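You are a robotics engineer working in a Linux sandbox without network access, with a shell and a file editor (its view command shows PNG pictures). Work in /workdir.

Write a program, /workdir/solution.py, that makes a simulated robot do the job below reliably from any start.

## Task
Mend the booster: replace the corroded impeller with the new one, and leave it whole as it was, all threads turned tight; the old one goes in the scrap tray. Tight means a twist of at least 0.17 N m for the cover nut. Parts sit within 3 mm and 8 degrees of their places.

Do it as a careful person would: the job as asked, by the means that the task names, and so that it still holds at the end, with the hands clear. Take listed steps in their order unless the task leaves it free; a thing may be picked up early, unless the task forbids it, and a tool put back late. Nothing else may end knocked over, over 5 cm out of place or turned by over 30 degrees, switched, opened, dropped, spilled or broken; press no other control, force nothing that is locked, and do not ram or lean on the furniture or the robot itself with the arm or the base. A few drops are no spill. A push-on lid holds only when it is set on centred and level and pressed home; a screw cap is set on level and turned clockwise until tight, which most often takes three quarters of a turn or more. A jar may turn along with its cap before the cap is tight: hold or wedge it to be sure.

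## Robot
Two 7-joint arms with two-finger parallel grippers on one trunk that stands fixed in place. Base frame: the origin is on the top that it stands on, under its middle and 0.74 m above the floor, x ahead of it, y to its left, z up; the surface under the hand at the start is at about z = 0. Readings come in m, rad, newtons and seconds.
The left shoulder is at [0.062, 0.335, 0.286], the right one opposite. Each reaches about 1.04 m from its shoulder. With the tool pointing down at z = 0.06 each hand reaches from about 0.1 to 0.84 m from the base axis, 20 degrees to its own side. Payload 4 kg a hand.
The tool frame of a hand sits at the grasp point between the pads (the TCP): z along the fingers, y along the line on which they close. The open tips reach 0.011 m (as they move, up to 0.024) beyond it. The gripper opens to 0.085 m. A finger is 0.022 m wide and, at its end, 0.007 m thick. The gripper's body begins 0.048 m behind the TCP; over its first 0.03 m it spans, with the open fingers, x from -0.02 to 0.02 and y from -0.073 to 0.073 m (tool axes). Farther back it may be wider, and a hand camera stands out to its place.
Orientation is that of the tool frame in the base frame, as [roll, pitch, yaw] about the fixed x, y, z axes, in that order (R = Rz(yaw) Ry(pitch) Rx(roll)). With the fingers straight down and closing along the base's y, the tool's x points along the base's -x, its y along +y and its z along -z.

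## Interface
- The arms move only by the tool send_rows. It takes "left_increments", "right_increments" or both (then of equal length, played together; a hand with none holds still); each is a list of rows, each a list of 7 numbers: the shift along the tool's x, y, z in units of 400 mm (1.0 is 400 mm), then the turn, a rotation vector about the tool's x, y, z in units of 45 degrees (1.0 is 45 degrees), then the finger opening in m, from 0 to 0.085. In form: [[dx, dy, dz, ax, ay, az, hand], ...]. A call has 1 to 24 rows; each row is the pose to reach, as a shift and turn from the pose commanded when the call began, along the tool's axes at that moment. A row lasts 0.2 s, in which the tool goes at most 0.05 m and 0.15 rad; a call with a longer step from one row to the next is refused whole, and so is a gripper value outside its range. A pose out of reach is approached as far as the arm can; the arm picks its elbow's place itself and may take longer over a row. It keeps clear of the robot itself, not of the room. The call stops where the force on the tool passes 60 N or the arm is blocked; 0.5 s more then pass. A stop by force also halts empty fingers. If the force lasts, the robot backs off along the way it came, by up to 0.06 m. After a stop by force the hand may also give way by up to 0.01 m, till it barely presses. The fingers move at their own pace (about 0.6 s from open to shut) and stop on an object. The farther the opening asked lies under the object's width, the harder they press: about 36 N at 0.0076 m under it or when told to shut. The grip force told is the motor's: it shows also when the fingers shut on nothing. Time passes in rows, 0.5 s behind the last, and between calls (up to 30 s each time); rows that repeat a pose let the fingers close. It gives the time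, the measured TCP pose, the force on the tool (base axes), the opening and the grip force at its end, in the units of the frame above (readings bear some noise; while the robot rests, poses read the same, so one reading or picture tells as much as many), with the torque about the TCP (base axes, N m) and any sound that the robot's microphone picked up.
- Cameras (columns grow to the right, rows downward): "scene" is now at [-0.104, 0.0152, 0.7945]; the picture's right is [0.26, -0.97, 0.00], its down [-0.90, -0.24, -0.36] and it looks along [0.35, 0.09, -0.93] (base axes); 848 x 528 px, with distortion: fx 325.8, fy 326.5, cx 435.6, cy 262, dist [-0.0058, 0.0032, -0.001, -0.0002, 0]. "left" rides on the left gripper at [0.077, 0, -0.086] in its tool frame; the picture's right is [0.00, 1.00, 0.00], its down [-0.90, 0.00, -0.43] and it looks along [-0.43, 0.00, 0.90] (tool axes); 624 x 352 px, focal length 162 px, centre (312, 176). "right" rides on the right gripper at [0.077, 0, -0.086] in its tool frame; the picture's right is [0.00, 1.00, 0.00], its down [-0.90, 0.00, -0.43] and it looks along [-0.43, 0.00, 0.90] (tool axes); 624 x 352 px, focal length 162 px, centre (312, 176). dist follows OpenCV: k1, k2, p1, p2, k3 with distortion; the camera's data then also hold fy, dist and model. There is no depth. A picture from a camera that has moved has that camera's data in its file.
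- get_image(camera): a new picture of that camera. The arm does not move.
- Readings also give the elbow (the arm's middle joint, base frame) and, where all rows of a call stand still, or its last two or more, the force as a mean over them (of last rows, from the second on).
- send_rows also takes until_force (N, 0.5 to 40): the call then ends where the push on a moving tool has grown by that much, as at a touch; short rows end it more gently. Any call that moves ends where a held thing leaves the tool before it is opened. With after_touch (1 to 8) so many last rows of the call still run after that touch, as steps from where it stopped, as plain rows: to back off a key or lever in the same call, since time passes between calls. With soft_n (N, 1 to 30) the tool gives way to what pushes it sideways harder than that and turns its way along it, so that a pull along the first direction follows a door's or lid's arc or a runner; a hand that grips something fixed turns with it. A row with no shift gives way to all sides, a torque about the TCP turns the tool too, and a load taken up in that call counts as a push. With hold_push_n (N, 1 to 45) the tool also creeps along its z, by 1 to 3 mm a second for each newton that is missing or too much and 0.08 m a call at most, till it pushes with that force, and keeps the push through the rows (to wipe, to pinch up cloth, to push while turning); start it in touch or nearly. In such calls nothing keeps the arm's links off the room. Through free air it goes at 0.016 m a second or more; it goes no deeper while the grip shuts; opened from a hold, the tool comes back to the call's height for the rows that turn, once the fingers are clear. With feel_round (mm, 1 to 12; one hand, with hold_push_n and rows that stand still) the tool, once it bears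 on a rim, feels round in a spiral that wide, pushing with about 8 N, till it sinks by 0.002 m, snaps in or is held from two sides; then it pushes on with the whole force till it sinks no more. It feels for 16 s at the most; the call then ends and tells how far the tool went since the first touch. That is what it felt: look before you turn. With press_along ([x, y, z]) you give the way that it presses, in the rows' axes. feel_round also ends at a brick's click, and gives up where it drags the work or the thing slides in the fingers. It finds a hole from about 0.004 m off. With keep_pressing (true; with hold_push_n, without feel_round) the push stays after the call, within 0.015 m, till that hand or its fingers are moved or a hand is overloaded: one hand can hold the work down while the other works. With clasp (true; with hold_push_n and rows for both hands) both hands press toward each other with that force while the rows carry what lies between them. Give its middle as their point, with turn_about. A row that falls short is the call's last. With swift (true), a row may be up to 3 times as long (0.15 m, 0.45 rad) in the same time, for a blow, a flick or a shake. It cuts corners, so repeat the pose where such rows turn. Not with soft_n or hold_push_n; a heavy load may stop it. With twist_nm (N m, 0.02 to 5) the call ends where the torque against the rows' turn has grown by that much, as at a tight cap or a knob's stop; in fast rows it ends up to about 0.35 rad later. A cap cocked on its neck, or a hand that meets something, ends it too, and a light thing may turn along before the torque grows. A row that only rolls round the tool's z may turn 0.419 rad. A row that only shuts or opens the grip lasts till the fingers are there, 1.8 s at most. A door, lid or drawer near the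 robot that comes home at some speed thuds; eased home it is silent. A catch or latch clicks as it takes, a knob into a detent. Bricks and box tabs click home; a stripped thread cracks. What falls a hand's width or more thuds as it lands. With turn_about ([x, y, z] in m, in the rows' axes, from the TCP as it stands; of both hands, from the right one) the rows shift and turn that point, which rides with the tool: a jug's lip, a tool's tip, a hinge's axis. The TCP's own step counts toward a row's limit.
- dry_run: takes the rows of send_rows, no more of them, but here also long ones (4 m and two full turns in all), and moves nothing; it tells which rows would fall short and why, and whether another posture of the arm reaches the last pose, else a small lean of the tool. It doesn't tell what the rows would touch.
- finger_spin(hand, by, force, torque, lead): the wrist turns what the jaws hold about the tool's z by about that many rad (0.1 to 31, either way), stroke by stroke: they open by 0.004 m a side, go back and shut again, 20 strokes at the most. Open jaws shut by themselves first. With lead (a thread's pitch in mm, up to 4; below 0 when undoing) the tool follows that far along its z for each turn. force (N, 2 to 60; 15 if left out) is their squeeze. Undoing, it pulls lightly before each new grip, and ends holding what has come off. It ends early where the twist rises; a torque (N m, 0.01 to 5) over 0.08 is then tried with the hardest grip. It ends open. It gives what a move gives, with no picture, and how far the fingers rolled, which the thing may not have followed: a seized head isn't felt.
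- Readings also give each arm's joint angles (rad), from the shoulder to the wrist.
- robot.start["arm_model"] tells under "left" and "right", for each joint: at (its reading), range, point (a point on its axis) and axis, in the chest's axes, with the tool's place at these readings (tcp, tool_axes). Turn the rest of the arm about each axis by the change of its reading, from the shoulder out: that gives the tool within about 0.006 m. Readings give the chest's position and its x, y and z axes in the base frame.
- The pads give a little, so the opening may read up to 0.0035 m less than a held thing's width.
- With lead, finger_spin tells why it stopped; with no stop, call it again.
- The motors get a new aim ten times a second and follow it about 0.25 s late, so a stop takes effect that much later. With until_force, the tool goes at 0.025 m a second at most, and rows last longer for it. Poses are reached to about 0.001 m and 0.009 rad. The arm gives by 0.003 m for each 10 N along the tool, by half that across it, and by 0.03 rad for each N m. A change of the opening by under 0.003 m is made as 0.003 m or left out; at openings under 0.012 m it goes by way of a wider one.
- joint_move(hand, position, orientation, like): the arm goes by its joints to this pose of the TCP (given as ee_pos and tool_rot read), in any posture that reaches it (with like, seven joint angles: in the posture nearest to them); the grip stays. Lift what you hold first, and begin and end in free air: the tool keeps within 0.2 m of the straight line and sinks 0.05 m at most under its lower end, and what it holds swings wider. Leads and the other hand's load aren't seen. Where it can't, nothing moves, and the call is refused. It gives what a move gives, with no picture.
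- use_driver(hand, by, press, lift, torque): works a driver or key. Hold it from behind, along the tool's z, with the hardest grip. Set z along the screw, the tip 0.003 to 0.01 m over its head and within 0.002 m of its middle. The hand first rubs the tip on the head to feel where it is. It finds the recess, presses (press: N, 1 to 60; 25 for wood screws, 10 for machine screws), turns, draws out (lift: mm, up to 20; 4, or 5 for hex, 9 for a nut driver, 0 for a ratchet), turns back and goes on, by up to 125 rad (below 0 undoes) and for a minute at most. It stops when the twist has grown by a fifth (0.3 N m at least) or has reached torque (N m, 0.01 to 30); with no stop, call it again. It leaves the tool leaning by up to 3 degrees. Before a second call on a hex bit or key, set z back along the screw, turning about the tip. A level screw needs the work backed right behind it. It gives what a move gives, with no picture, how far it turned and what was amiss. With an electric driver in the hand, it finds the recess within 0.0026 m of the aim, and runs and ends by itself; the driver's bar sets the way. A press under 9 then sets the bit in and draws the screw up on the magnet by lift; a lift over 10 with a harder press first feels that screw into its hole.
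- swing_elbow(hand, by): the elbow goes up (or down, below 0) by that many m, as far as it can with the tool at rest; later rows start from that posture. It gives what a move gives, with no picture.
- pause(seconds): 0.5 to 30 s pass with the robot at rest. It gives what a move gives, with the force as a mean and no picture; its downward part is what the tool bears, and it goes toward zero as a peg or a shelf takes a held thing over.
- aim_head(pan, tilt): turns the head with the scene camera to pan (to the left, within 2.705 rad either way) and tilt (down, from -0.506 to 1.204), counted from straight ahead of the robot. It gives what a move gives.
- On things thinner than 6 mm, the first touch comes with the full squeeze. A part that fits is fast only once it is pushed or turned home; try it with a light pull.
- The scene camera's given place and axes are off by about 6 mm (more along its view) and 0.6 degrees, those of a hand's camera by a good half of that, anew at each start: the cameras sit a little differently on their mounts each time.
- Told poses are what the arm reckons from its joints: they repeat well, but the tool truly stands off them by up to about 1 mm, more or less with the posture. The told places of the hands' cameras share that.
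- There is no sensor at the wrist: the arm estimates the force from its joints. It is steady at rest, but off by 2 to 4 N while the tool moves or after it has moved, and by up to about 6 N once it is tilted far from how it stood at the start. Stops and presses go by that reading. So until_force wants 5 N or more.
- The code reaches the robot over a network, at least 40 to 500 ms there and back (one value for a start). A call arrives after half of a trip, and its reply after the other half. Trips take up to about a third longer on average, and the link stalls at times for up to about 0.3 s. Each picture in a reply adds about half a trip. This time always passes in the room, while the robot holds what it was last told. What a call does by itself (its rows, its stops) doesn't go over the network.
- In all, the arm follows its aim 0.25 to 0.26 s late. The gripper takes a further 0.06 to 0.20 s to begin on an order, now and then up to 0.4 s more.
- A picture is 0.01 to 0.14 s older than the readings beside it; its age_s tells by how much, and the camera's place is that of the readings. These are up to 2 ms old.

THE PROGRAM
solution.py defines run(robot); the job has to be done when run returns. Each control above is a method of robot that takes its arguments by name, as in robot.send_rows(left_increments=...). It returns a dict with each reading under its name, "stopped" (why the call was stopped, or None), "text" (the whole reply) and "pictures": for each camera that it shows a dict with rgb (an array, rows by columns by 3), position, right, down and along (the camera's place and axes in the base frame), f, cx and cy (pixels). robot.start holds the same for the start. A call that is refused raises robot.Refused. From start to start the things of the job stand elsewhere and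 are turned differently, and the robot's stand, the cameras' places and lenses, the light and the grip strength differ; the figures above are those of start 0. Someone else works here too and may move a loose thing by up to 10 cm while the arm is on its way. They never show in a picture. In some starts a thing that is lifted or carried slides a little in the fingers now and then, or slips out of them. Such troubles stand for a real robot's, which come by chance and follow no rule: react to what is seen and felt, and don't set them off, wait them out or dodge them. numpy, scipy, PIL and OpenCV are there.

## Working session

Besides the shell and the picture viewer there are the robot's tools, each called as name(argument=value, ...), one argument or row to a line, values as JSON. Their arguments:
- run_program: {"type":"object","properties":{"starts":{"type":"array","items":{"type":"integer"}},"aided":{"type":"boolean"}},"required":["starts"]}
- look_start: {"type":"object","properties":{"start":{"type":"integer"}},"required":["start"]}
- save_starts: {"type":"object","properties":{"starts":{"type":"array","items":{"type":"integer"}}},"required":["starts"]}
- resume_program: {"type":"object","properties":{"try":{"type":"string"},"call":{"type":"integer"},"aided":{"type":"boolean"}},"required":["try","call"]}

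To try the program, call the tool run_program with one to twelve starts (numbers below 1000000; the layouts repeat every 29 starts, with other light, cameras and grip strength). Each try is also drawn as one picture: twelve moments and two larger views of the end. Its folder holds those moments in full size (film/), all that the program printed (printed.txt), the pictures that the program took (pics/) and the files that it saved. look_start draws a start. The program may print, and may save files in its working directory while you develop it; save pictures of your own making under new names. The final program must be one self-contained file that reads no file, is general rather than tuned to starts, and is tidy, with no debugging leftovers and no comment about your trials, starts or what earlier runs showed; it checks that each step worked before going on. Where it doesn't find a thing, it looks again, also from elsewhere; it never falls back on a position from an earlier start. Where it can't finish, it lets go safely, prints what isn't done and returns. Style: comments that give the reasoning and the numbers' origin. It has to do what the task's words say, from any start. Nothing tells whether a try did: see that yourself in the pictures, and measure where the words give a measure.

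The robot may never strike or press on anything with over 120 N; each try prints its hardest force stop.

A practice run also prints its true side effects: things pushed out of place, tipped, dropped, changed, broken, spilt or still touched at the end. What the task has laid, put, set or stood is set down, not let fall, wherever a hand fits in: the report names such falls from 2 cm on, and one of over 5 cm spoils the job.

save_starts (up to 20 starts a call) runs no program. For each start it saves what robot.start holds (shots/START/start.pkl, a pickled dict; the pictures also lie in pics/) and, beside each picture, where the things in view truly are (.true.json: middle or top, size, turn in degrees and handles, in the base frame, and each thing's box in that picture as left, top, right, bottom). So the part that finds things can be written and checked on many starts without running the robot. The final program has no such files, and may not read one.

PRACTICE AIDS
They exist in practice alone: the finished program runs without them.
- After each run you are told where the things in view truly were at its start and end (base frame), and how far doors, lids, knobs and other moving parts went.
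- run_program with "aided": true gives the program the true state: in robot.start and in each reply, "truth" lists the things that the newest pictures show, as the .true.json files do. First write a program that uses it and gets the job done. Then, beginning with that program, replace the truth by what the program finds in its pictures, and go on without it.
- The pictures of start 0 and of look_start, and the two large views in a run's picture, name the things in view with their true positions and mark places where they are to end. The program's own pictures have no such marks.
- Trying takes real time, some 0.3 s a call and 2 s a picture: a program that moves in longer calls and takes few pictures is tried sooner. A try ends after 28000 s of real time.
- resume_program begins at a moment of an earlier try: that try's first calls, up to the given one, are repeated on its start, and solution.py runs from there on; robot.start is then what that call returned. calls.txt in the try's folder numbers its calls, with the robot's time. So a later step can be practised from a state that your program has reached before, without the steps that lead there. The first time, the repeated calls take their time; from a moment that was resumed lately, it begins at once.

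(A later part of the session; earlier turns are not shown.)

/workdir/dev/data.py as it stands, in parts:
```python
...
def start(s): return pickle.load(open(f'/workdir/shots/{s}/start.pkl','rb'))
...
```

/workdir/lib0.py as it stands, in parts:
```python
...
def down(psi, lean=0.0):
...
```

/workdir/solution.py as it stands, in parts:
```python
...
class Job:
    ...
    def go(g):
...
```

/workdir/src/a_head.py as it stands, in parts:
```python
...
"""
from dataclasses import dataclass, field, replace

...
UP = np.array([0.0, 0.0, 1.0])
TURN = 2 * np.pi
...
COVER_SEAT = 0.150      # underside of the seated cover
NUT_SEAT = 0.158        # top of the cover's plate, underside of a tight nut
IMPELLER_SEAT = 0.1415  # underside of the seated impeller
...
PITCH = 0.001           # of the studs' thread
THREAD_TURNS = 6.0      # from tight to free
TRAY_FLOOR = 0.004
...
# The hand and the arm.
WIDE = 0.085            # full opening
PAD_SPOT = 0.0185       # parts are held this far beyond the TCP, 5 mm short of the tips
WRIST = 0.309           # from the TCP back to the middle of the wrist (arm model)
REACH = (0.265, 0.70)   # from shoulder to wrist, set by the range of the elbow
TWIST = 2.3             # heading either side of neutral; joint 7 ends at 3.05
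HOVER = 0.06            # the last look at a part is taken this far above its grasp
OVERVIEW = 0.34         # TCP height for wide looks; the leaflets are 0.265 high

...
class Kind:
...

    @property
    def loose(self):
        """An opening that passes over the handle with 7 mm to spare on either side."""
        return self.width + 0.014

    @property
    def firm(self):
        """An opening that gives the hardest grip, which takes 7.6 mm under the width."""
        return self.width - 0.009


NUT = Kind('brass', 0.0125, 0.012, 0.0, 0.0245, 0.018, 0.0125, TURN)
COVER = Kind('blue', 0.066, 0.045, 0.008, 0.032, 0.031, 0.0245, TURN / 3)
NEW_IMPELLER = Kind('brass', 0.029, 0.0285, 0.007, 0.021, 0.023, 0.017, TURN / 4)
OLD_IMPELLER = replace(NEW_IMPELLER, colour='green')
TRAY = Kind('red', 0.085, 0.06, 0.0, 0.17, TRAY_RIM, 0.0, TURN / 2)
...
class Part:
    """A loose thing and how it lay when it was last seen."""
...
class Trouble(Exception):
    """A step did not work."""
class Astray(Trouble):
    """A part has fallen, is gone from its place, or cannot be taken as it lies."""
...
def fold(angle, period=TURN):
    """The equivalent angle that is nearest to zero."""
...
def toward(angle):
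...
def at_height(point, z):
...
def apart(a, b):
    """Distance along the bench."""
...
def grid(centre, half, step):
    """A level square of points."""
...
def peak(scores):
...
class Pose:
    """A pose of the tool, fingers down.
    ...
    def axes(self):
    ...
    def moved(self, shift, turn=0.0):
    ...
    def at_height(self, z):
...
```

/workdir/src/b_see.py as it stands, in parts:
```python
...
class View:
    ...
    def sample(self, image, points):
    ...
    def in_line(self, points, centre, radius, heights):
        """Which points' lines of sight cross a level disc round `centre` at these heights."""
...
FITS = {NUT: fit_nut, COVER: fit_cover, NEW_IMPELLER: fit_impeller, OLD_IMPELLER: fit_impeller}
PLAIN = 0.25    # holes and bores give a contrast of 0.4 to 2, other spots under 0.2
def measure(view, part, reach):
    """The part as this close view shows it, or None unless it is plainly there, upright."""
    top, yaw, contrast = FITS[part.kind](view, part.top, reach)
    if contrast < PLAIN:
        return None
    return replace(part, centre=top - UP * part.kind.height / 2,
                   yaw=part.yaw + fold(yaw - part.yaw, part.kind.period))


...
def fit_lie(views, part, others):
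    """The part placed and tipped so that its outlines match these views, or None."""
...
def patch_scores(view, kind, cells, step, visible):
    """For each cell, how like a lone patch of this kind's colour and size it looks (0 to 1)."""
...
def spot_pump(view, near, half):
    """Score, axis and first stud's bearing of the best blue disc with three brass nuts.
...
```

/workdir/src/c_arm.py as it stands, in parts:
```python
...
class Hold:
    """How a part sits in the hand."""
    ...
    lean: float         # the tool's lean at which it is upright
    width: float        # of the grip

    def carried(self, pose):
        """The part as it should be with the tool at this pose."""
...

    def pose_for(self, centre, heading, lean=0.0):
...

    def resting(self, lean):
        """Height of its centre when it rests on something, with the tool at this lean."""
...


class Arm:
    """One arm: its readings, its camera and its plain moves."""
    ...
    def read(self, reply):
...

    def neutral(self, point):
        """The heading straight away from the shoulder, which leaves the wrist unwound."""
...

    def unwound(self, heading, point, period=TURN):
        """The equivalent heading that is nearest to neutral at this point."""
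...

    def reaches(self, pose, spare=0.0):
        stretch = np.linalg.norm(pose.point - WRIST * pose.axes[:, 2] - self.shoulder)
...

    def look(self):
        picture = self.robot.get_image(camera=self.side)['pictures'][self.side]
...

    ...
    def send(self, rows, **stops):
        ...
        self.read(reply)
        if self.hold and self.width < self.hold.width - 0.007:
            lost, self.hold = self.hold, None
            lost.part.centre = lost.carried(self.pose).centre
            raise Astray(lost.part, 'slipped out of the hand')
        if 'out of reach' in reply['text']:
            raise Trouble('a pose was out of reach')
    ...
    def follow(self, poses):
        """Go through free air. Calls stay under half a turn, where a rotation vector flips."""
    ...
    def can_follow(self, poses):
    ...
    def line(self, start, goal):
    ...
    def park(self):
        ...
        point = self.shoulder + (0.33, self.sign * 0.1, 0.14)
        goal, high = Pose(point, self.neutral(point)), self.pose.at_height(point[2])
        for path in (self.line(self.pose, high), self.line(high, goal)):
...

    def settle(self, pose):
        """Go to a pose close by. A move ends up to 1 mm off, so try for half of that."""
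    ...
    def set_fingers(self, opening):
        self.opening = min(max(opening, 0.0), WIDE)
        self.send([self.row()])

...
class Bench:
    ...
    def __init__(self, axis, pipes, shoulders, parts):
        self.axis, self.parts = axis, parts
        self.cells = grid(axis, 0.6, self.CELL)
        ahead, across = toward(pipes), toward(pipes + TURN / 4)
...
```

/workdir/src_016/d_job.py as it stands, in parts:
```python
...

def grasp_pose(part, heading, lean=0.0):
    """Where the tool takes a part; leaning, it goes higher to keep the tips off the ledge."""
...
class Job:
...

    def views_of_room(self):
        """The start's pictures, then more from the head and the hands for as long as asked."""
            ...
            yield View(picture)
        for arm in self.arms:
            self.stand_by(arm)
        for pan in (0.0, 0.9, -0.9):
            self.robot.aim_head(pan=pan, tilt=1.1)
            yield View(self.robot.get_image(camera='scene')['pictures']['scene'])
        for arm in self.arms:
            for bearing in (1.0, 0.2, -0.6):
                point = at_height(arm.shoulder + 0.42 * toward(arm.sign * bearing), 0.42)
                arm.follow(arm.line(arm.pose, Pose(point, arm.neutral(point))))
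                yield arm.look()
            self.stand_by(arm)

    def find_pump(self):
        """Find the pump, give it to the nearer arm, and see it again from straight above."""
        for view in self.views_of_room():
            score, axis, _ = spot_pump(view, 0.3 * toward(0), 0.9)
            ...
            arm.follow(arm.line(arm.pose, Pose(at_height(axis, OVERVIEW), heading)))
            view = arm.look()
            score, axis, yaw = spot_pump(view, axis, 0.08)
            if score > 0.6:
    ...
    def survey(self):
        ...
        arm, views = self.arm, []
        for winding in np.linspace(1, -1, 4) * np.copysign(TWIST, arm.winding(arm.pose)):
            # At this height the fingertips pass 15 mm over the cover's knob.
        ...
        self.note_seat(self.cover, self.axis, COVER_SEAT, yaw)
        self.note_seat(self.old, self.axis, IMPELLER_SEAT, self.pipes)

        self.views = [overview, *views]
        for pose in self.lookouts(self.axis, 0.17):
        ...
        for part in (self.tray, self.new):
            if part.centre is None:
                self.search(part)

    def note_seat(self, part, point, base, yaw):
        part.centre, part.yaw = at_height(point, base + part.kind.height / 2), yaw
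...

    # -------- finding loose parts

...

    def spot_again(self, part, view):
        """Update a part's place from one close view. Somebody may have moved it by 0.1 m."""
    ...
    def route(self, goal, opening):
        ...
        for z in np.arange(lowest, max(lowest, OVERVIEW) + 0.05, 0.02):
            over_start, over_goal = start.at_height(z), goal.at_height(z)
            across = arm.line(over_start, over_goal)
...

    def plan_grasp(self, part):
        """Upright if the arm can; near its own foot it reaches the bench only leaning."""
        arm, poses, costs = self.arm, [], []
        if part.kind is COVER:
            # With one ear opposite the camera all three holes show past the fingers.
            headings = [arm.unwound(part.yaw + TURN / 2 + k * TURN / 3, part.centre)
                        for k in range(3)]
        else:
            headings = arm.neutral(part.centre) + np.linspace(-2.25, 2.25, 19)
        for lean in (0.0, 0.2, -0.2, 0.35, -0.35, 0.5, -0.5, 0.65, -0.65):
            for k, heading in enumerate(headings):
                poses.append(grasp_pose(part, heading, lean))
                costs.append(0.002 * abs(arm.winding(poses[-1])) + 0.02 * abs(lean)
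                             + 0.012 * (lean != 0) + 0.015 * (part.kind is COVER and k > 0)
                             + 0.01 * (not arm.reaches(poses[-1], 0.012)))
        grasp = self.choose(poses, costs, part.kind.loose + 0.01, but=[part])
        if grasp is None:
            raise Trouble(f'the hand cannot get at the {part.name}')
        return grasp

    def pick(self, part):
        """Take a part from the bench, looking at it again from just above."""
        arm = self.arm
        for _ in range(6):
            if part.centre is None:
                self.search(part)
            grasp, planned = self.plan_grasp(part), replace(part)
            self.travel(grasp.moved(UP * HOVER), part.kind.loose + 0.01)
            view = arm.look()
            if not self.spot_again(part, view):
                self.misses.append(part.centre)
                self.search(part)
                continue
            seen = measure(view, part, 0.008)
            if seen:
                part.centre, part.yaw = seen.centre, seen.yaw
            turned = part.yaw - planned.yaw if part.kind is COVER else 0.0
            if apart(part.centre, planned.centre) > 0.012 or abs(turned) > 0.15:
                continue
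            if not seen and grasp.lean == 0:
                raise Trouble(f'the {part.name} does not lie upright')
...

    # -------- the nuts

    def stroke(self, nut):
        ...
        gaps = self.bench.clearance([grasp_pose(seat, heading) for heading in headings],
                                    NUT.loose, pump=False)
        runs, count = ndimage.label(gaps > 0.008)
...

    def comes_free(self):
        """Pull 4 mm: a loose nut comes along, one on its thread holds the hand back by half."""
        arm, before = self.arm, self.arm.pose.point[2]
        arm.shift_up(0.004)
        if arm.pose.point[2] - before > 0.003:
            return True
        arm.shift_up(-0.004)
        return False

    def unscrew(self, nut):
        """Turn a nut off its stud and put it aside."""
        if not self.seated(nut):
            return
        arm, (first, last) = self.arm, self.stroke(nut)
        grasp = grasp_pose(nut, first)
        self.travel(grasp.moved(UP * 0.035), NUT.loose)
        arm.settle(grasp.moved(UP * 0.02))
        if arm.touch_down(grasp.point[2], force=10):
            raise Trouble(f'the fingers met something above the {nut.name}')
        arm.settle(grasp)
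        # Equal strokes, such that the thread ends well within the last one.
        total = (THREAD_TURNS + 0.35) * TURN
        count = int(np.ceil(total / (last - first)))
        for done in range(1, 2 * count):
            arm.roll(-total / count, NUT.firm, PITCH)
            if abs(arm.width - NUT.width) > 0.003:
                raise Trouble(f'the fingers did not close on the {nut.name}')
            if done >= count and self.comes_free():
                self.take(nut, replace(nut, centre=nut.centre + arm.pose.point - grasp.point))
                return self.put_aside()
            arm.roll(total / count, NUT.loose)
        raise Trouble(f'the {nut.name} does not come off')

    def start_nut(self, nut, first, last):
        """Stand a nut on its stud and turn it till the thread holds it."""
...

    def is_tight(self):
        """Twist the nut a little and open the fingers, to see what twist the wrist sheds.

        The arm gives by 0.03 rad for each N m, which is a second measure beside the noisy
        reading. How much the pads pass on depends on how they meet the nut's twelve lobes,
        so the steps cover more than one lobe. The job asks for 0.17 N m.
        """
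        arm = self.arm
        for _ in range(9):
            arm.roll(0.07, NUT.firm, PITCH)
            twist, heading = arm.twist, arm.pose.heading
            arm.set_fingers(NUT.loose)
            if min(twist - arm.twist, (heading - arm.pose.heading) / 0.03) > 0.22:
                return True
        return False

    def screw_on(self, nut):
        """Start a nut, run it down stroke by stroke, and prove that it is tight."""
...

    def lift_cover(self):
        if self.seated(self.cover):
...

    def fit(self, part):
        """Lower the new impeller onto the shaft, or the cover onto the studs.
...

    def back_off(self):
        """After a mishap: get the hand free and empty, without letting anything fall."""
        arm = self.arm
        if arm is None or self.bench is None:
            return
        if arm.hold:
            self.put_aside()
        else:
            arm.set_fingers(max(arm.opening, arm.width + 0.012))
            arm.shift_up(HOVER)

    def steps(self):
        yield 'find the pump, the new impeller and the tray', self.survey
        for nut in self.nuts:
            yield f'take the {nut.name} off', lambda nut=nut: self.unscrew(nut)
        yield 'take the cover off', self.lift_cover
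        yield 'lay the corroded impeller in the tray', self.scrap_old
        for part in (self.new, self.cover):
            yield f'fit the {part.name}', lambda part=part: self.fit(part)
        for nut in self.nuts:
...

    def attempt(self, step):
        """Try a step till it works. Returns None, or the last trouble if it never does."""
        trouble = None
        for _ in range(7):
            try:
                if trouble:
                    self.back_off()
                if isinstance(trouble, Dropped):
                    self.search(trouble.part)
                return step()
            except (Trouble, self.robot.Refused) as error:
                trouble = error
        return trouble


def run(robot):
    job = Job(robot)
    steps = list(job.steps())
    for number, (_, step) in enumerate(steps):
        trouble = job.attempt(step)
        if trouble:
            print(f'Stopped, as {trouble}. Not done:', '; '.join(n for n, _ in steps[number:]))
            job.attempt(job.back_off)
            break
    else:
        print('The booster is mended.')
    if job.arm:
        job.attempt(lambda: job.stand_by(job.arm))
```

```bash
cd /workdir; python3 - <<'EOF'
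def sub(f,a,b,n=1):
    s=open(f).read();assert s.count(a)>=1,(f,a);open(f,'w').write(s.replace(a,b,n))
def between(f,a,b,new):
    s=open(f).read();i=s.index(a);j=s.index(b,i) if b else len(s);open(f,'w').write(s[:i]+new+s[j:])
f='src/a_head.py'
sub(f,"from dataclasses import dataclass, field, replace","from contextlib import suppress\nfrom dataclasses import dataclass, field, replace\nfrom itertools import product")
between(f,"\n    @property\n    def loose","\n\nNUT = Kind","")
sub(f,"WIDE = 0.085            # full opening\n","WIDE = 0.085            # full opening\nSHUT = 0.0              # asking for this opening gives the hardest grip\nPLAY = 0.014            # open fingers pass a part with half of this to spare on either side\n")
sub(f,'''    @property
    def top(self):
        return self.on_axis(self.kind.height)

    def on_axis(self, height):
        return self.centre + Rotation.from_rotvec(self.tip).apply(
            UP * (height - self.kind.height / 2))
''','''    @property
    def axis(self):
        return Rotation.from_rotvec(self.tip).apply(UP)

    def on_axis(self, height):
        return self.centre + self.axis * (height - self.kind.height / 2)
''')
f='src/b_see.py'
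sub(f,'''    top, yaw, contrast = FITS[part.kind](view, part.top, reach)
    if contrast < PLAIN:
        return None
    return replace(part, centre=top - UP * part.kind.height / 2,
                   yaw=part.yaw + fold(yaw - part.yaw, part.kind.period))''','''    rise = UP * part.kind.height / 2
    top, yaw, contrast = FITS[part.kind](view, part.centre + rise, reach)
    if contrast < PLAIN:
        return None
    yaw = part.yaw + fold(yaw - part.yaw, part.kind.period)
    return Part(part.name, part.kind, top - rise, yaw)''')
f='src/c_arm.py'
sub(f,"    width: float        # of the grip\n","")
sub(f,'''        if self.hold and self.width < self.hold.width - 0.007:
            lost, self.hold = self.hold, None
            lost.part.centre = lost.carried(self.pose).centre
            raise Astray(lost.part, 'slipped out of the hand')
''','''        if self.hold and self.empty:
            part, self.hold = self.hold.part, None
            part.centre = at_height(self.pose.point, part.kind.height / 2)
            raise Astray(part, 'slipped out of the hand')
''')
sub(f,'''    def neutral(self, point):''','''    @property
    def empty(self):
        """Whether the fingers have shut further than any part lets them."""
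        return self.width < 0.012

    def neutral(self, point):''')
between(f,"    def reaches(self","    def look(self",'''    def stretch(self, pose):
        return np.linalg.norm(pose.point - WRIST * pose.axes[:, 2] - self.shoulder)

    def reaches(self, pose, spare=0.0):
        return REACH[0] + spare < self.stretch(pose) < REACH[1] - spare

    def raised(self, pose, z):
        """The pose at this height, drawn in if the arm is too short for it there."""
        pose = pose.at_height(z)
        while self.stretch(pose) >= REACH[1]:
            pose = pose.moved(-0.01 * toward(self.neutral(pose.point)))
        return pose

''')
between(f,"        goal, high = Pose(point","    def settle",'''        goal, high = Pose(point, self.neutral(point)), self.raised(self.pose, point[2])
        with suppress(Trouble):     # a joint at its end is what the next move cures
            self.follow(self.line(self.pose, high) + self.line(high, goal))
        # A move by the joints may swing 0.2 m wide and sink 0.05 m, so it has to start high.
        if self.pose.point[2] > OVERVIEW - 0.01:
            with suppress(self.robot.Refused):
                self.read(self.robot.joint_move(
                    hand=self.side, position=point.tolist(), like=[-0.3, 0.2, 0, 1.5, 0, 1.4, 0],
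                    orientation=Rotation.from_matrix(goal.axes).as_euler('xyz').tolist()))

''')
sub(f,"self.cells = grid(axis, 0.6, self.CELL)","self.cells = grid(axis, SURVEYED, self.CELL)")
sub('src/a_head.py',"OVERVIEW = 0.34 ","SURVEYED = 0.7          # the bench is mapped and searched this far round the pump\nOVERVIEW = 0.34 ")

f='src/d_job.py'
between(f,"def grasp_pose","    def views_of_room",'''def slant(part, pose):
    """The lean at which a part that is taken at this pose will be upright."""
    x, _, z = part.axis @ pose.axes
    return np.arctan2(x, -z)


def grasp_pose(part, heading, lean=0.0, by_disc=False):
    """Where the tool takes a part, by its handle or else across its disc."""
    def overhang(angle):
        # The fingertips end 5.3 mm past the pads' spot and are 22 mm wide; 2.5 mm is spare.
        return 0.0053 * np.cos(angle) + 0.011 * abs(np.sin(angle)) + 0.0025

    kind, pose = part.kind, Pose(part.centre, heading, lean)
    spot = part.on_axis(kind.ledge / 2 if by_disc else
                        max(kind.hold, kind.ledge + overhang(slant(part, pose))))
    spot[2] = max(spot[2], part.base + overhang(lean))
    return replace(pose, point=spot - PAD_SPOT * pose.axes[:, 2])


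class Job:
    """The steps of the job. Each starts with an empty hand and may be tried again."""

    def __init__(self, robot):
        self.robot = robot
        self.arms = [Arm(robot, side) for side in ('left', 'right')]
        self.worker = self.arm = self.bench = None
        self.nuts = [Part(f'{which} nut', NUT) for which in ('first', 'second', 'third')]
        self.cover = Part('cover', COVER)
        self.old = Part('corroded impeller', OLD_IMPELLER)
        self.new = Part('new impeller', NEW_IMPELLER)
        self.tray = Part('scrap tray', TRAY)
        self.parts = [*self.nuts, self.cover, self.old, self.new, self.tray]
        self.seats = {}     # for each part of the pump, a copy as it sits in its place
        self.strays = set()
        self.bad_grasps = []

    # -------- finding the pump and getting to know the bench

''')
sub(f,'''        for arm in self.arms:
            self.stand_by(arm)
        for pan in''','''        for pan in''')
sub(f,"            self.stand_by(arm)\n","            arm.park()\n")
between(f,"        for view in self.views_of_room():","            view = arm.look()\n            score, axis, yaw",'''        for arm in self.arms:
            arm.park()
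        for view in self.views_of_room():
            score, axis, _ = spot_pump(view, 0.3 * toward(0), 0.9)
            if score < 0.6:
                continue
            for arm in self.arms:
                if apart(arm.shoulder, axis) == min(apart(a.shoulder, axis) for a in self.arms):
                    self.worker = self.arm = arm
            arm = self.arm
            arm.follow(arm.line(arm.pose, Pose(at_height(axis, OVERVIEW), arm.neutral(axis))))
''')
sub(f,'''            for arm in self.arms:
                if apart(arm.shoulder, axis) == min(apart(a.shoulder, axis) for a in self.arms):
                    self.worker = self.arm = arm
            arm = self.arm
''','''            self.worker = self.arm = arm = min(self.arms, key=lambda a: apart(a.shoulder, axis))
''')
sub(f,"for winding in np.linspace(1, -1, 4) * np.copysign(TWIST, arm.winding(arm.pose)):","for winding in np.linspace(TWIST, -TWIST, 4):")
sub(f,'''            if part.centre is None:
                self.search(part)

    def note_seat''','''            if part.centre is None and not self.search(part):
                raise Trouble(f'the {part.name} is nowhere in sight')

    def note_seat''')
between(f,"    # -------- finding loose parts","    def spot_again",'''    def look_at(self, point, distance, winding=0.0, ahead=0.0):
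        """A picture with the point about this far beyond the TCP, or None if out of reach."""
        poses, costs = [], []
        for more, lean, turn in product((0, 0.07, 0.15), (0, 0.35, -0.35), (0, 0.5, -0.5)):
            pose = Pose(point, self.arm.neutral(point) + winding + turn, lean)
            poses.append(pose.moved(-pose.axes @ (ahead, 0, distance + more)))
            costs.append(0.1 * more + 0.01 * abs(lean) + 0.01 * abs(turn))
        pose = self.choose(poses, costs, self.arm.opening)
        if pose is None:
            return None
        self.travel(pose)
        return self.arm.look()

    # -------- finding loose parts

    def alike(self, part):
        return [other for other in self.bench.known([part]) if other.kind.colour == part.kind.colour]

    def behind_pump(self, view, points):
        low = points[..., 2] < COVER_SEAT - 0.02
        return low & view.in_line(points, self.axis, 0.068, (0.03, 0.08, 0.13, 0.176))

    def patches(self, view, part, cells, step):
        """Where in a level grid this view may show the part, other known things left out."""
        visible = view.sample(view.open, cells) * ~self.behind_pump(view, cells)
        for other in self.alike(part):
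            ends = other.centre[2] + np.array([-0.5, 0.5]) * other.kind.height
            visible[view.in_line(cells, other.centre, other.kind.radius + 0.002, ends)] = 0
        return patch_scores(view, part.kind, cells, step, visible)

    def best_spot(self, part, views, misses=()):
        """The spot, on the bench or on the pump, on which two views agree best.

        Printed pictures and things at other heights shift from view to view.
        """
        step, best, spot = 0.004, 0.45, None
        for floor, half in ((0.0, SURVEYED), (NUT_SEAT, 0.08 + 1.2 * part.kind.radius + 0.02)):
            cells = grid(at_height(self.axis, floor + part.kind.height / 2), half, step)
            scores = np.sort([self.patches(view, part, cells, step) for view in views], axis=0)[-2]
            if floor:
                scores[apart(cells, self.axis) > 0.085] = 0
            for miss in misses:
                scores[np.linalg.norm(cells - miss, axis=-1) < 0.02] = 0
            if scores.max() > best:
                best, spot = scores.max(), cells[peak(scores)]
        return spot

    def search(self, part):
        """Look for a part from above, round where it was last, then ever farther out."""
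        last = self.axis if part.centre is None else part.centre
        views, misses = [], []
        for centre, radius in ((last, 0), (last, 0.1), (self.axis, 0.2), (self.axis, 0.4)):
            for pose in self.lookouts(centre, radius):
                if not self.arm.can_follow(self.route(pose, WIDE)):
                    continue
                self.travel(pose, WIDE)
                views.append(self.arm.look())
                spot = self.best_spot(part, views, misses) if len(views) > 2 else None
                if spot is None:
                    continue
                part.centre, part.tip = spot, np.zeros(3)
                self.bench.carve(self.views + views)
                if part is self.tray or self.study(part):
                    return True
                misses.append(spot)
        return False

    def study(self, part):
        """See a part from all round, to tell just where it lies and how it is tipped."""
        views = [self.look_at(part.centre, 0.1, winding, -0.02) for winding in (2.1, 0.7, -0.7, -2.1)]
        views = [view for view in views if view and not self.behind_pump(view, part.centre)]
        found = len(views) > 1 and fit_lie(views, part, self.alike(part))
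        if found:
            part.centre = found.centre - UP * min(found.base, 0)
            part.yaw, part.tip = found.yaw, found.tip
        return bool(found)

''')
sub(f,"over_start, over_goal = start.at_height(z), goal.at_height(z)","over_start, over_goal = arm.raised(start, z), arm.raised(goal, z)")
between(f,"    def plan_grasp","    # -------- the nuts",'''    def plan_grasp(self, part):
        """The pose at which to take a part and the width to expect, or None for no way.

        The hand leans where it has to, as near the arm's own foot, or to share the turn
        that a tipped part needs between taking it and setting it down.
        """
        arm, kind, poses, costs = self.arm, part.kind, [], []
        by_disc = kind.ledge and 2 * kind.body < WIDE - PLAY and part.axis[2] < 0.6
        width = 2 * kind.body if by_disc else kind.width
        if kind is COVER and part not in self.strays:
            # With one ear opposite the camera all three holes show past the fingers.
            headings = part.yaw + TURN / 2 + np.arange(3) * TURN / 3
        else:
            headings = np.arctan2(part.axis[1], part.axis[0]) + np.arange(24) * TURN / 24
        for lean, sign, heading in product(LEANS, (1, -1), headings):
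            pose = grasp_pose(part, arm.unwound(heading, part.centre), sign * lean, by_disc)
            askew, left = abs(part.axis @ pose.axes[:, 1]), slant(part, pose)
            if kind is not NUT and (askew > 0.35 or abs(left) > 0.7 and not by_disc):
                continue
            cost = 0.002 * abs(arm.winding(pose)) + 0.01 * (not arm.reaches(pose, 0.012))
            cost += 0.012 * (lean > 0) + 0.025 * (lean ** 2 + left ** 2 * (part is not self.old))
            cost += 0.1 * askew + 0.015 * (kind is COVER and heading != headings[0])
            cost += 0.05 * sum(np.linalg.norm(bad.point - pose.point) < 0.02
                               and abs(bad.axes[:, 1] @ pose.axes[:, 1]) > 0.9
                               for bad in self.bad_grasps)
            poses.append(pose)
            costs.append(cost)
        but = [part, self.tray] if self.in_tray(part) else [part]
        grasp = self.choose(poses, costs, width + PLAY + 0.006, but)
        return grasp and (grasp, width)

    def in_tray(self, part):
        return apart(part.centre, self.tray.centre) < TRAY.body

    def pick(self, part):
        """Take an upright part from the bench, looking at it again from just above."""
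        for _ in range(4):
            plan, planned = self.plan_grasp(part), replace(part)
            if not plan:
                raise Astray(part, 'lies where the hand cannot get at it')
            grasp, width = plan
            self.travel(grasp.moved(UP * HOVER), width + PLAY + 0.01)
            view = self.arm.look()
            seen = self.spot_again(part, view) and measure(view, part, 0.008)
            if seen:
                part.centre, part.yaw = seen.centre, seen.yaw
            turned = part.yaw - planned.yaw if part.kind is COVER else 0.0
            if apart(part.centre, planned.centre) > 0.012 or abs(turned) > 0.15:
                continue
            if not seen:
                break
            return self.grip(part, grasp_pose(part, grasp.heading + turned, grasp.lean), width)
        raise Astray(part, 'does not stand where it was seen')

    def retrieve(self, part):
        """Find a stray part, take it as it lies and set it down well.

        The other arm fetches what the working arm cannot see or reach.
        """
        for arm in sorted(self.arms, key=lambda arm: arm is not self.worker):
            self.use(arm)
            plan = self.search(part) and self.plan_grasp(part)
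            if plan:
                grasp, width = plan
                self.travel(grasp.moved(UP * HOVER), width + PLAY + 0.006)
                self.grip(part, grasp, width)
                return self.lay_in_tray() if part is self.old and arm is self.worker else self.put_aside()
        raise Trouble(f'the {part.name} is lost or out of reach')

    def use(self, arm):
        if arm is not self.arm:
            self.arm.park()
            self.arm = arm

    def grip(self, part, grasp, width):
        """Come down on a part, shut the fingers, and note how it sits in them."""
        arm = self.arm
        self.bad_grasps.append(grasp)
        arm.settle(grasp.moved(UP * 0.03))
        if arm.touch_down(grasp.point[2], force=10):
            if arm.pose.point[2] > grasp.point[2] + 0.004:
                raise Astray(part, 'is not clear for the fingers')
            arm.shift_up(0.003)
        arm.set_fingers(SHUT)
        if abs(arm.width - width) > 0.007:
            raise Astray(part, 'is not between the fingers')
        self.bad_grasps.pop()
        # The pads have centred it on the closing line.
        across = arm.axes[:, 1]
        centre = part.centre - across * (across @ (part.centre - arm.pose.point))
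        self.take(part, replace(part, centre=centre), slant(part, grasp))

    def take(self, part, seen, lean=0.0):
        pose = self.arm.pose
        self.arm.hold = Hold(part, self.arm.axes.T @ (seen.centre - pose.point),
                             seen.yaw - pose.heading, lean)

    def see_in_hand(self, shift, turn):
        """The part in the hand as a picture shows it, unless it is further off than this."""
        expected = self.arm.hold.carried(self.arm.pose)
        seen = measure(self.arm.look(), expected, 0.004)
        if (not seen or apart(seen.centre, expected.centre) > shift
                or expected.kind is not NUT and abs(seen.yaw - expected.yaw) > turn):
            raise Trouble(f'the {expected.name} slid in the fingers')
        return seen

    def check_hold(self):
        """One picture cannot tell a slide down from one aside, so either calls for a new grip."""
        self.see_in_hand(0.0013, 0.05)

    def release(self):
        """Let go of a part that rests on something, and rise clear of it."""
        arm, hold = self.arm, self.arm.hold
        now, arm.hold = hold.carried(arm.pose), None
        hold.part.centre, hold.part.yaw, hold.part.tip = now.centre, now.yaw, np.zeros(3)
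        self.strays.discard(hold.part)
        arm.set_fingers(arm.width + PLAY)
        arm.shift_up(HOVER)

    def set_down(self, spots, costs, leans, but=()):
        """Lower the part by touch at the best of these spots and let go. Returns whether it did.

        A part that is still tipped, but past its balance, rolls upright as it is let go.
        """
        arm, hold = self.arm, self.arm.hold
        poses, totals = [], []
        for lean in leans:
            rise = UP * hold.resting(lean)
            for (spot, cost), winding in product(zip(spots, costs), np.linspace(-2.1, 2.1, 7)):
                poses.append(hold.pose_for(spot + rise, arm.neutral(spot) + winding, lean))
                totals.append(cost + 0.002 * abs(winding - arm.winding(arm.pose) / 2)
                              + 0.1 * abs(lean - hold.lean))
        pose = self.choose(poses, totals, arm.width + PLAY, [hold.part, *but])
        if pose is None:
            return False
        self.travel(pose.moved(UP * 0.04))
        touched = arm.touch_down(pose.point[2] - 0.01, force=6)
        # A part that has slid hangs up to some 8 mm lower than it is thought to.
        if touched and arm.pose.point[2] < pose.point[2] + 0.012:
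            self.release()
            hold.part.centre[2] = spots[0][2] + hold.part.kind.height / 2
            return True
        arm.shift_up(0.04)
        return False

    def put_aside(self):
        """Stand the part in the hand on bare bench near the pump, with room to take it again."""
        bench, hold = self.bench, self.arm.hold
        cells = bench.cells[::2, ::2]
        room = bench.room_round([hold.part])[::2, ::2] - hold.part.kind.radius
        # Ahead of the pump is best: what falls on the way then rolls away from the bench's edge.
        costs = 0.06 * apart(cells, self.axis + 0.1 * toward(0)) - 0.5 * np.minimum(room, 0.04)
        usable = (room > 0.01) & (cells[..., 0] > 0.08)
        for arm in (self.arm, self.worker):
            usable &= (apart(cells, arm.shoulder) > 0.285) & (apart(cells, arm.shoulder) < 0.62)
        leans = {np.clip(hold.lean, -lean, lean) for lean in LEANS[3:]}
        for _ in range(4):
            best = np.argsort(costs[usable])[:150]
            if self.set_down(cells[usable][best], costs[usable][best], leans):
                return
            usable &= apart(cells, self.arm.pose.point) > 0.06
        raise Trouble(f'there is no room to put the {hold.part.name} down')

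    def bring(self, part, heading=None):
        """Carry a part from the bench to just above its seat, turned to fit it."""
        arm, seat = self.arm, self.seats[part]
        self.pick(part)
        if abs(arm.hold.lean) > 0.01:
            self.put_aside()
            self.pick(part)
        self.take(part, self.see_in_hand(0.004, np.inf))
        if heading is None:
            # The cover goes back the way round that it was, if the wrist allows.
            heading = arm.unwound(seat.yaw - arm.hold.yaw, self.axis)
            if part is not self.cover or abs(heading - arm.neutral(self.axis)) > 1.8:
                heading = arm.unwound(heading, self.axis, part.kind.period)
        self.travel(arm.hold.pose_for(seat.centre + UP * 0.05, heading))
        self.check_hold()
        return heading

''')
sub(f,'''                                    NUT.loose, pump=False)''','''                                    NUT.width + PLAY, but=self.parts, pump=False)''')
between(f,"    def comes_free","    def start_nut",'''    def comes_free(self):
        """Pull 4 mm. A loose nut comes along; one on its thread holds the hand with some 12 N."""
        arm, before = self.arm, self.arm.pose.point[2]
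        arm.shift_up(0.004)
        if arm.pose.point[2] - before > 0.001 and arm.force[2] > -6:
            return True
        arm.shift_up(-0.004)
        return False

    def unscrew(self, nut):
        """Turn a nut off its stud, with a light pull before each new grip, and put it aside."""
        if not self.seated(nut):
            return
        arm, (first, last) = self.arm, self.stroke(nut)
        grasp = grasp_pose(nut, first)
        self.travel(grasp.moved(UP * 0.035), NUT.width + PLAY)
        arm.settle(grasp.moved(UP * 0.02))
        if arm.touch_down(grasp.point[2], force=10):
            raise Trouble(f'the fingers met something above the {nut.name}')
        arm.settle(grasp)
        for _ in np.arange(0, 1.5 * THREAD_TURNS * TURN, last - first):
            arm.roll(first - last, SHUT, PITCH)
            if arm.empty:
                raise Astray(nut, 'is gone from its stud')
            if self.comes_free():
                self.take(nut, replace(nut, centre=nut.centre + arm.pose.point - grasp.point))
                return self.put_aside()
            arm.roll(last - first, NUT.width + PLAY)
        raise Trouble(f'the {nut.name} does not come off')

''')
between(f,"    def is_tight","    def screw_on",'''    def is_tight(self):
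        """Twist the nut a little and open the fingers, to see what twist the wrist sheds.

        The reading's offset drops out of that, which leaves it true to about 0.03 N m; the
        job asks for 0.17. How much the pads pass on before they slip depends on how they
        meet the nut's twelve lobes, so the steps cover more than one lobe.
        """
        for _ in range(10):
            self.arm.roll(0.07, SHUT, PITCH)
            twist = self.arm.twist
            self.arm.set_fingers(NUT.width + PLAY)
            if twist - self.arm.twist > 0.24:
                return True
        return False

''')
between(f,"    def lift_cover","    def fit(self",'''    def draw_off(self, part, heading):
        """Grip a part in its seat and lift it slowly off the studs or the shaft."""
        self.grip(part, grasp_pose(part, heading), part.kind.width)
        self.arm.shift_up(0.03, step=0.005)

    def lift_cover(self):
        if self.seated(self.cover):
            heading = self.arm.unwound(self.cover.yaw + TURN / 2, self.axis)
            self.travel(grasp_pose(self.cover, heading).moved(UP * 0.035), COVER.width + PLAY)
            self.draw_off(self.cover, heading)
            self.put_aside()

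    def lay_in_tray(self):
        """The tray is loose too, so see it again before the impeller goes into it."""
        for _ in range(3):
            # From this far, and this far ahead, it shows whole above the fingers and their load.
            before, view = self.tray.centre, self.look_at(self.tray.centre, 0.2, ahead=0.03)
            if not view or not self.spot_again(self.tray, view):
                raise Astray(self.tray, 'is not where it was')
            if apart(self.tray.centre, before) < 0.03:
                floor = at_height(self.tray.centre, TRAY_FLOOR)
                if self.set_down([floor], [0.0], [self.arm.pose.lean], but=[self.tray]):
                    return
        raise Trouble('the corroded impeller could not be laid in the tray')

    def scrap_old(self):
        """Draw the corroded impeller off the shaft, lay it in the tray, and see that it is in."""
        arm, old = self.arm, self.old
        if self.seated(old):
            heading = arm.unwound(old.yaw, self.axis, TURN / 4)
            self.travel(grasp_pose(old, heading).moved(UP * 0.035), old.kind.width + PLAY)
            seen = measure(arm.look(), old, 0.003)
            if not seen:
                raise Trouble('the corroded impeller is not to be seen in the pump')
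            # Its bore shows how the shaft stands. Square to the pump is the finer measure.
            if abs(seen.yaw - old.yaw) > 0.06:
                self.seats[self.new].yaw = seen.yaw
            self.draw_off(old, heading)
            self.lay_in_tray()
        elif not self.in_tray(old):
            self.pick(old)
            self.lay_in_tray()
        if not (self.spot_again(old, self.look_at(old.centre, 0.1) or arm.look())
                and self.in_tray(old)):
            raise Astray(old, 'is not to be seen in the tray')

''')
sub(f,"        self.note_seat(self.old, self.axis, IMPELLER_SEAT, self.pipes)\n","        self.note_seat(self.old, self.axis, IMPELLER_SEAT, self.pipes)\n        self.seats[self.new] = replace(self.old, kind=NEW_IMPELLER)\n")
between(f,"    def back_off","    def steps",'''    def back_off(self):
        """After a mishap: get the hand empty and free, without letting anything fall."""
        arm = self.arm
        if self.bench is None:
            return
        if arm.hold:
            # It may be the arm's posture that is in the way.
            try:
                self.put_aside()
            except Astray:
                raise
            except Trouble:
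                arm.park()
                self.put_aside()
        else:
            arm.set_fingers(max(arm.opening, arm.width + PLAY))
            arm.park()

''')
between(f,"    def attempt",None,'''    def attempt(self, step):
        """Try a step till it works. Returns None, or the last trouble if it never does."""
        trouble = None
        for _ in range(10):
            try:
                if trouble:
                    self.back_off()
                for part in list(self.strays):
                    self.retrieve(part)
                self.use(self.worker)
                return step()
            except (Trouble, self.robot.Refused) as error:
                trouble = error
                if isinstance(error, Astray):
                    self.strays.add(error.part)
        return trouble


def run(robot):
    job = Job(robot)
    steps = list(job.steps())
    for number, (_, step) in enumerate(steps):
        trouble = job.attempt(step)
        if trouble:
            print(f'Stopped, as {trouble}. Not done:', '; '.join(n for n, _ in steps[number:]))
            with suppress(Trouble, robot.Refused):
                job.back_off()
            break
    else:
        print('The booster is mended.')
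    if job.arm:
        job.arm.park()
''')
sub(f,'''        for arm in sorted(self.arms, key=lambda arm: arm is not self.worker):
            self.use(arm)
''','''        if part is self.tray:
            if self.search(part):
                return self.strays.discard(part)
            raise Trouble('the scrap tray is nowhere in sight')
        for arm in sorted(self.arms, key=lambda arm: arm is not self.worker):
            self.use(arm)
''')
s=open(f).read().replace('NUT.firm','SHUT').replace('NUT.loose','NUT.width + PLAY');open(f,'w').write(s)
sub('src/a_head.py',"HOVER = 0.06 ","LEANS = (0.0, 0.2, 0.35, 0.5, 0.65, 0.8, 0.9, 1.05, 1.25)   # at the last the hand nears the bench\nHOVER = 0.06 ")
sub('src/c_arm.py',"        self.opening = min(max(opening, 0.0), WIDE)\n","        self.opening = min(opening, WIDE)\n")
EOF
grep -n "\.top\b\|\.loose\|\.firm\|stand_by\|Dropped\|misses" src/*.py
```

```text
src/d_job.py:156:    def best_spot(self, part, views, misses=()):
src/d_job.py:167:            for miss in misses:
src/d_job.py:176:        views, misses = [], []
src/d_job.py:183:                spot = self.best_spot(part, views, misses) if len(views) > 2 else None
src/d_job.py:190:                misses.append(spot)
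```

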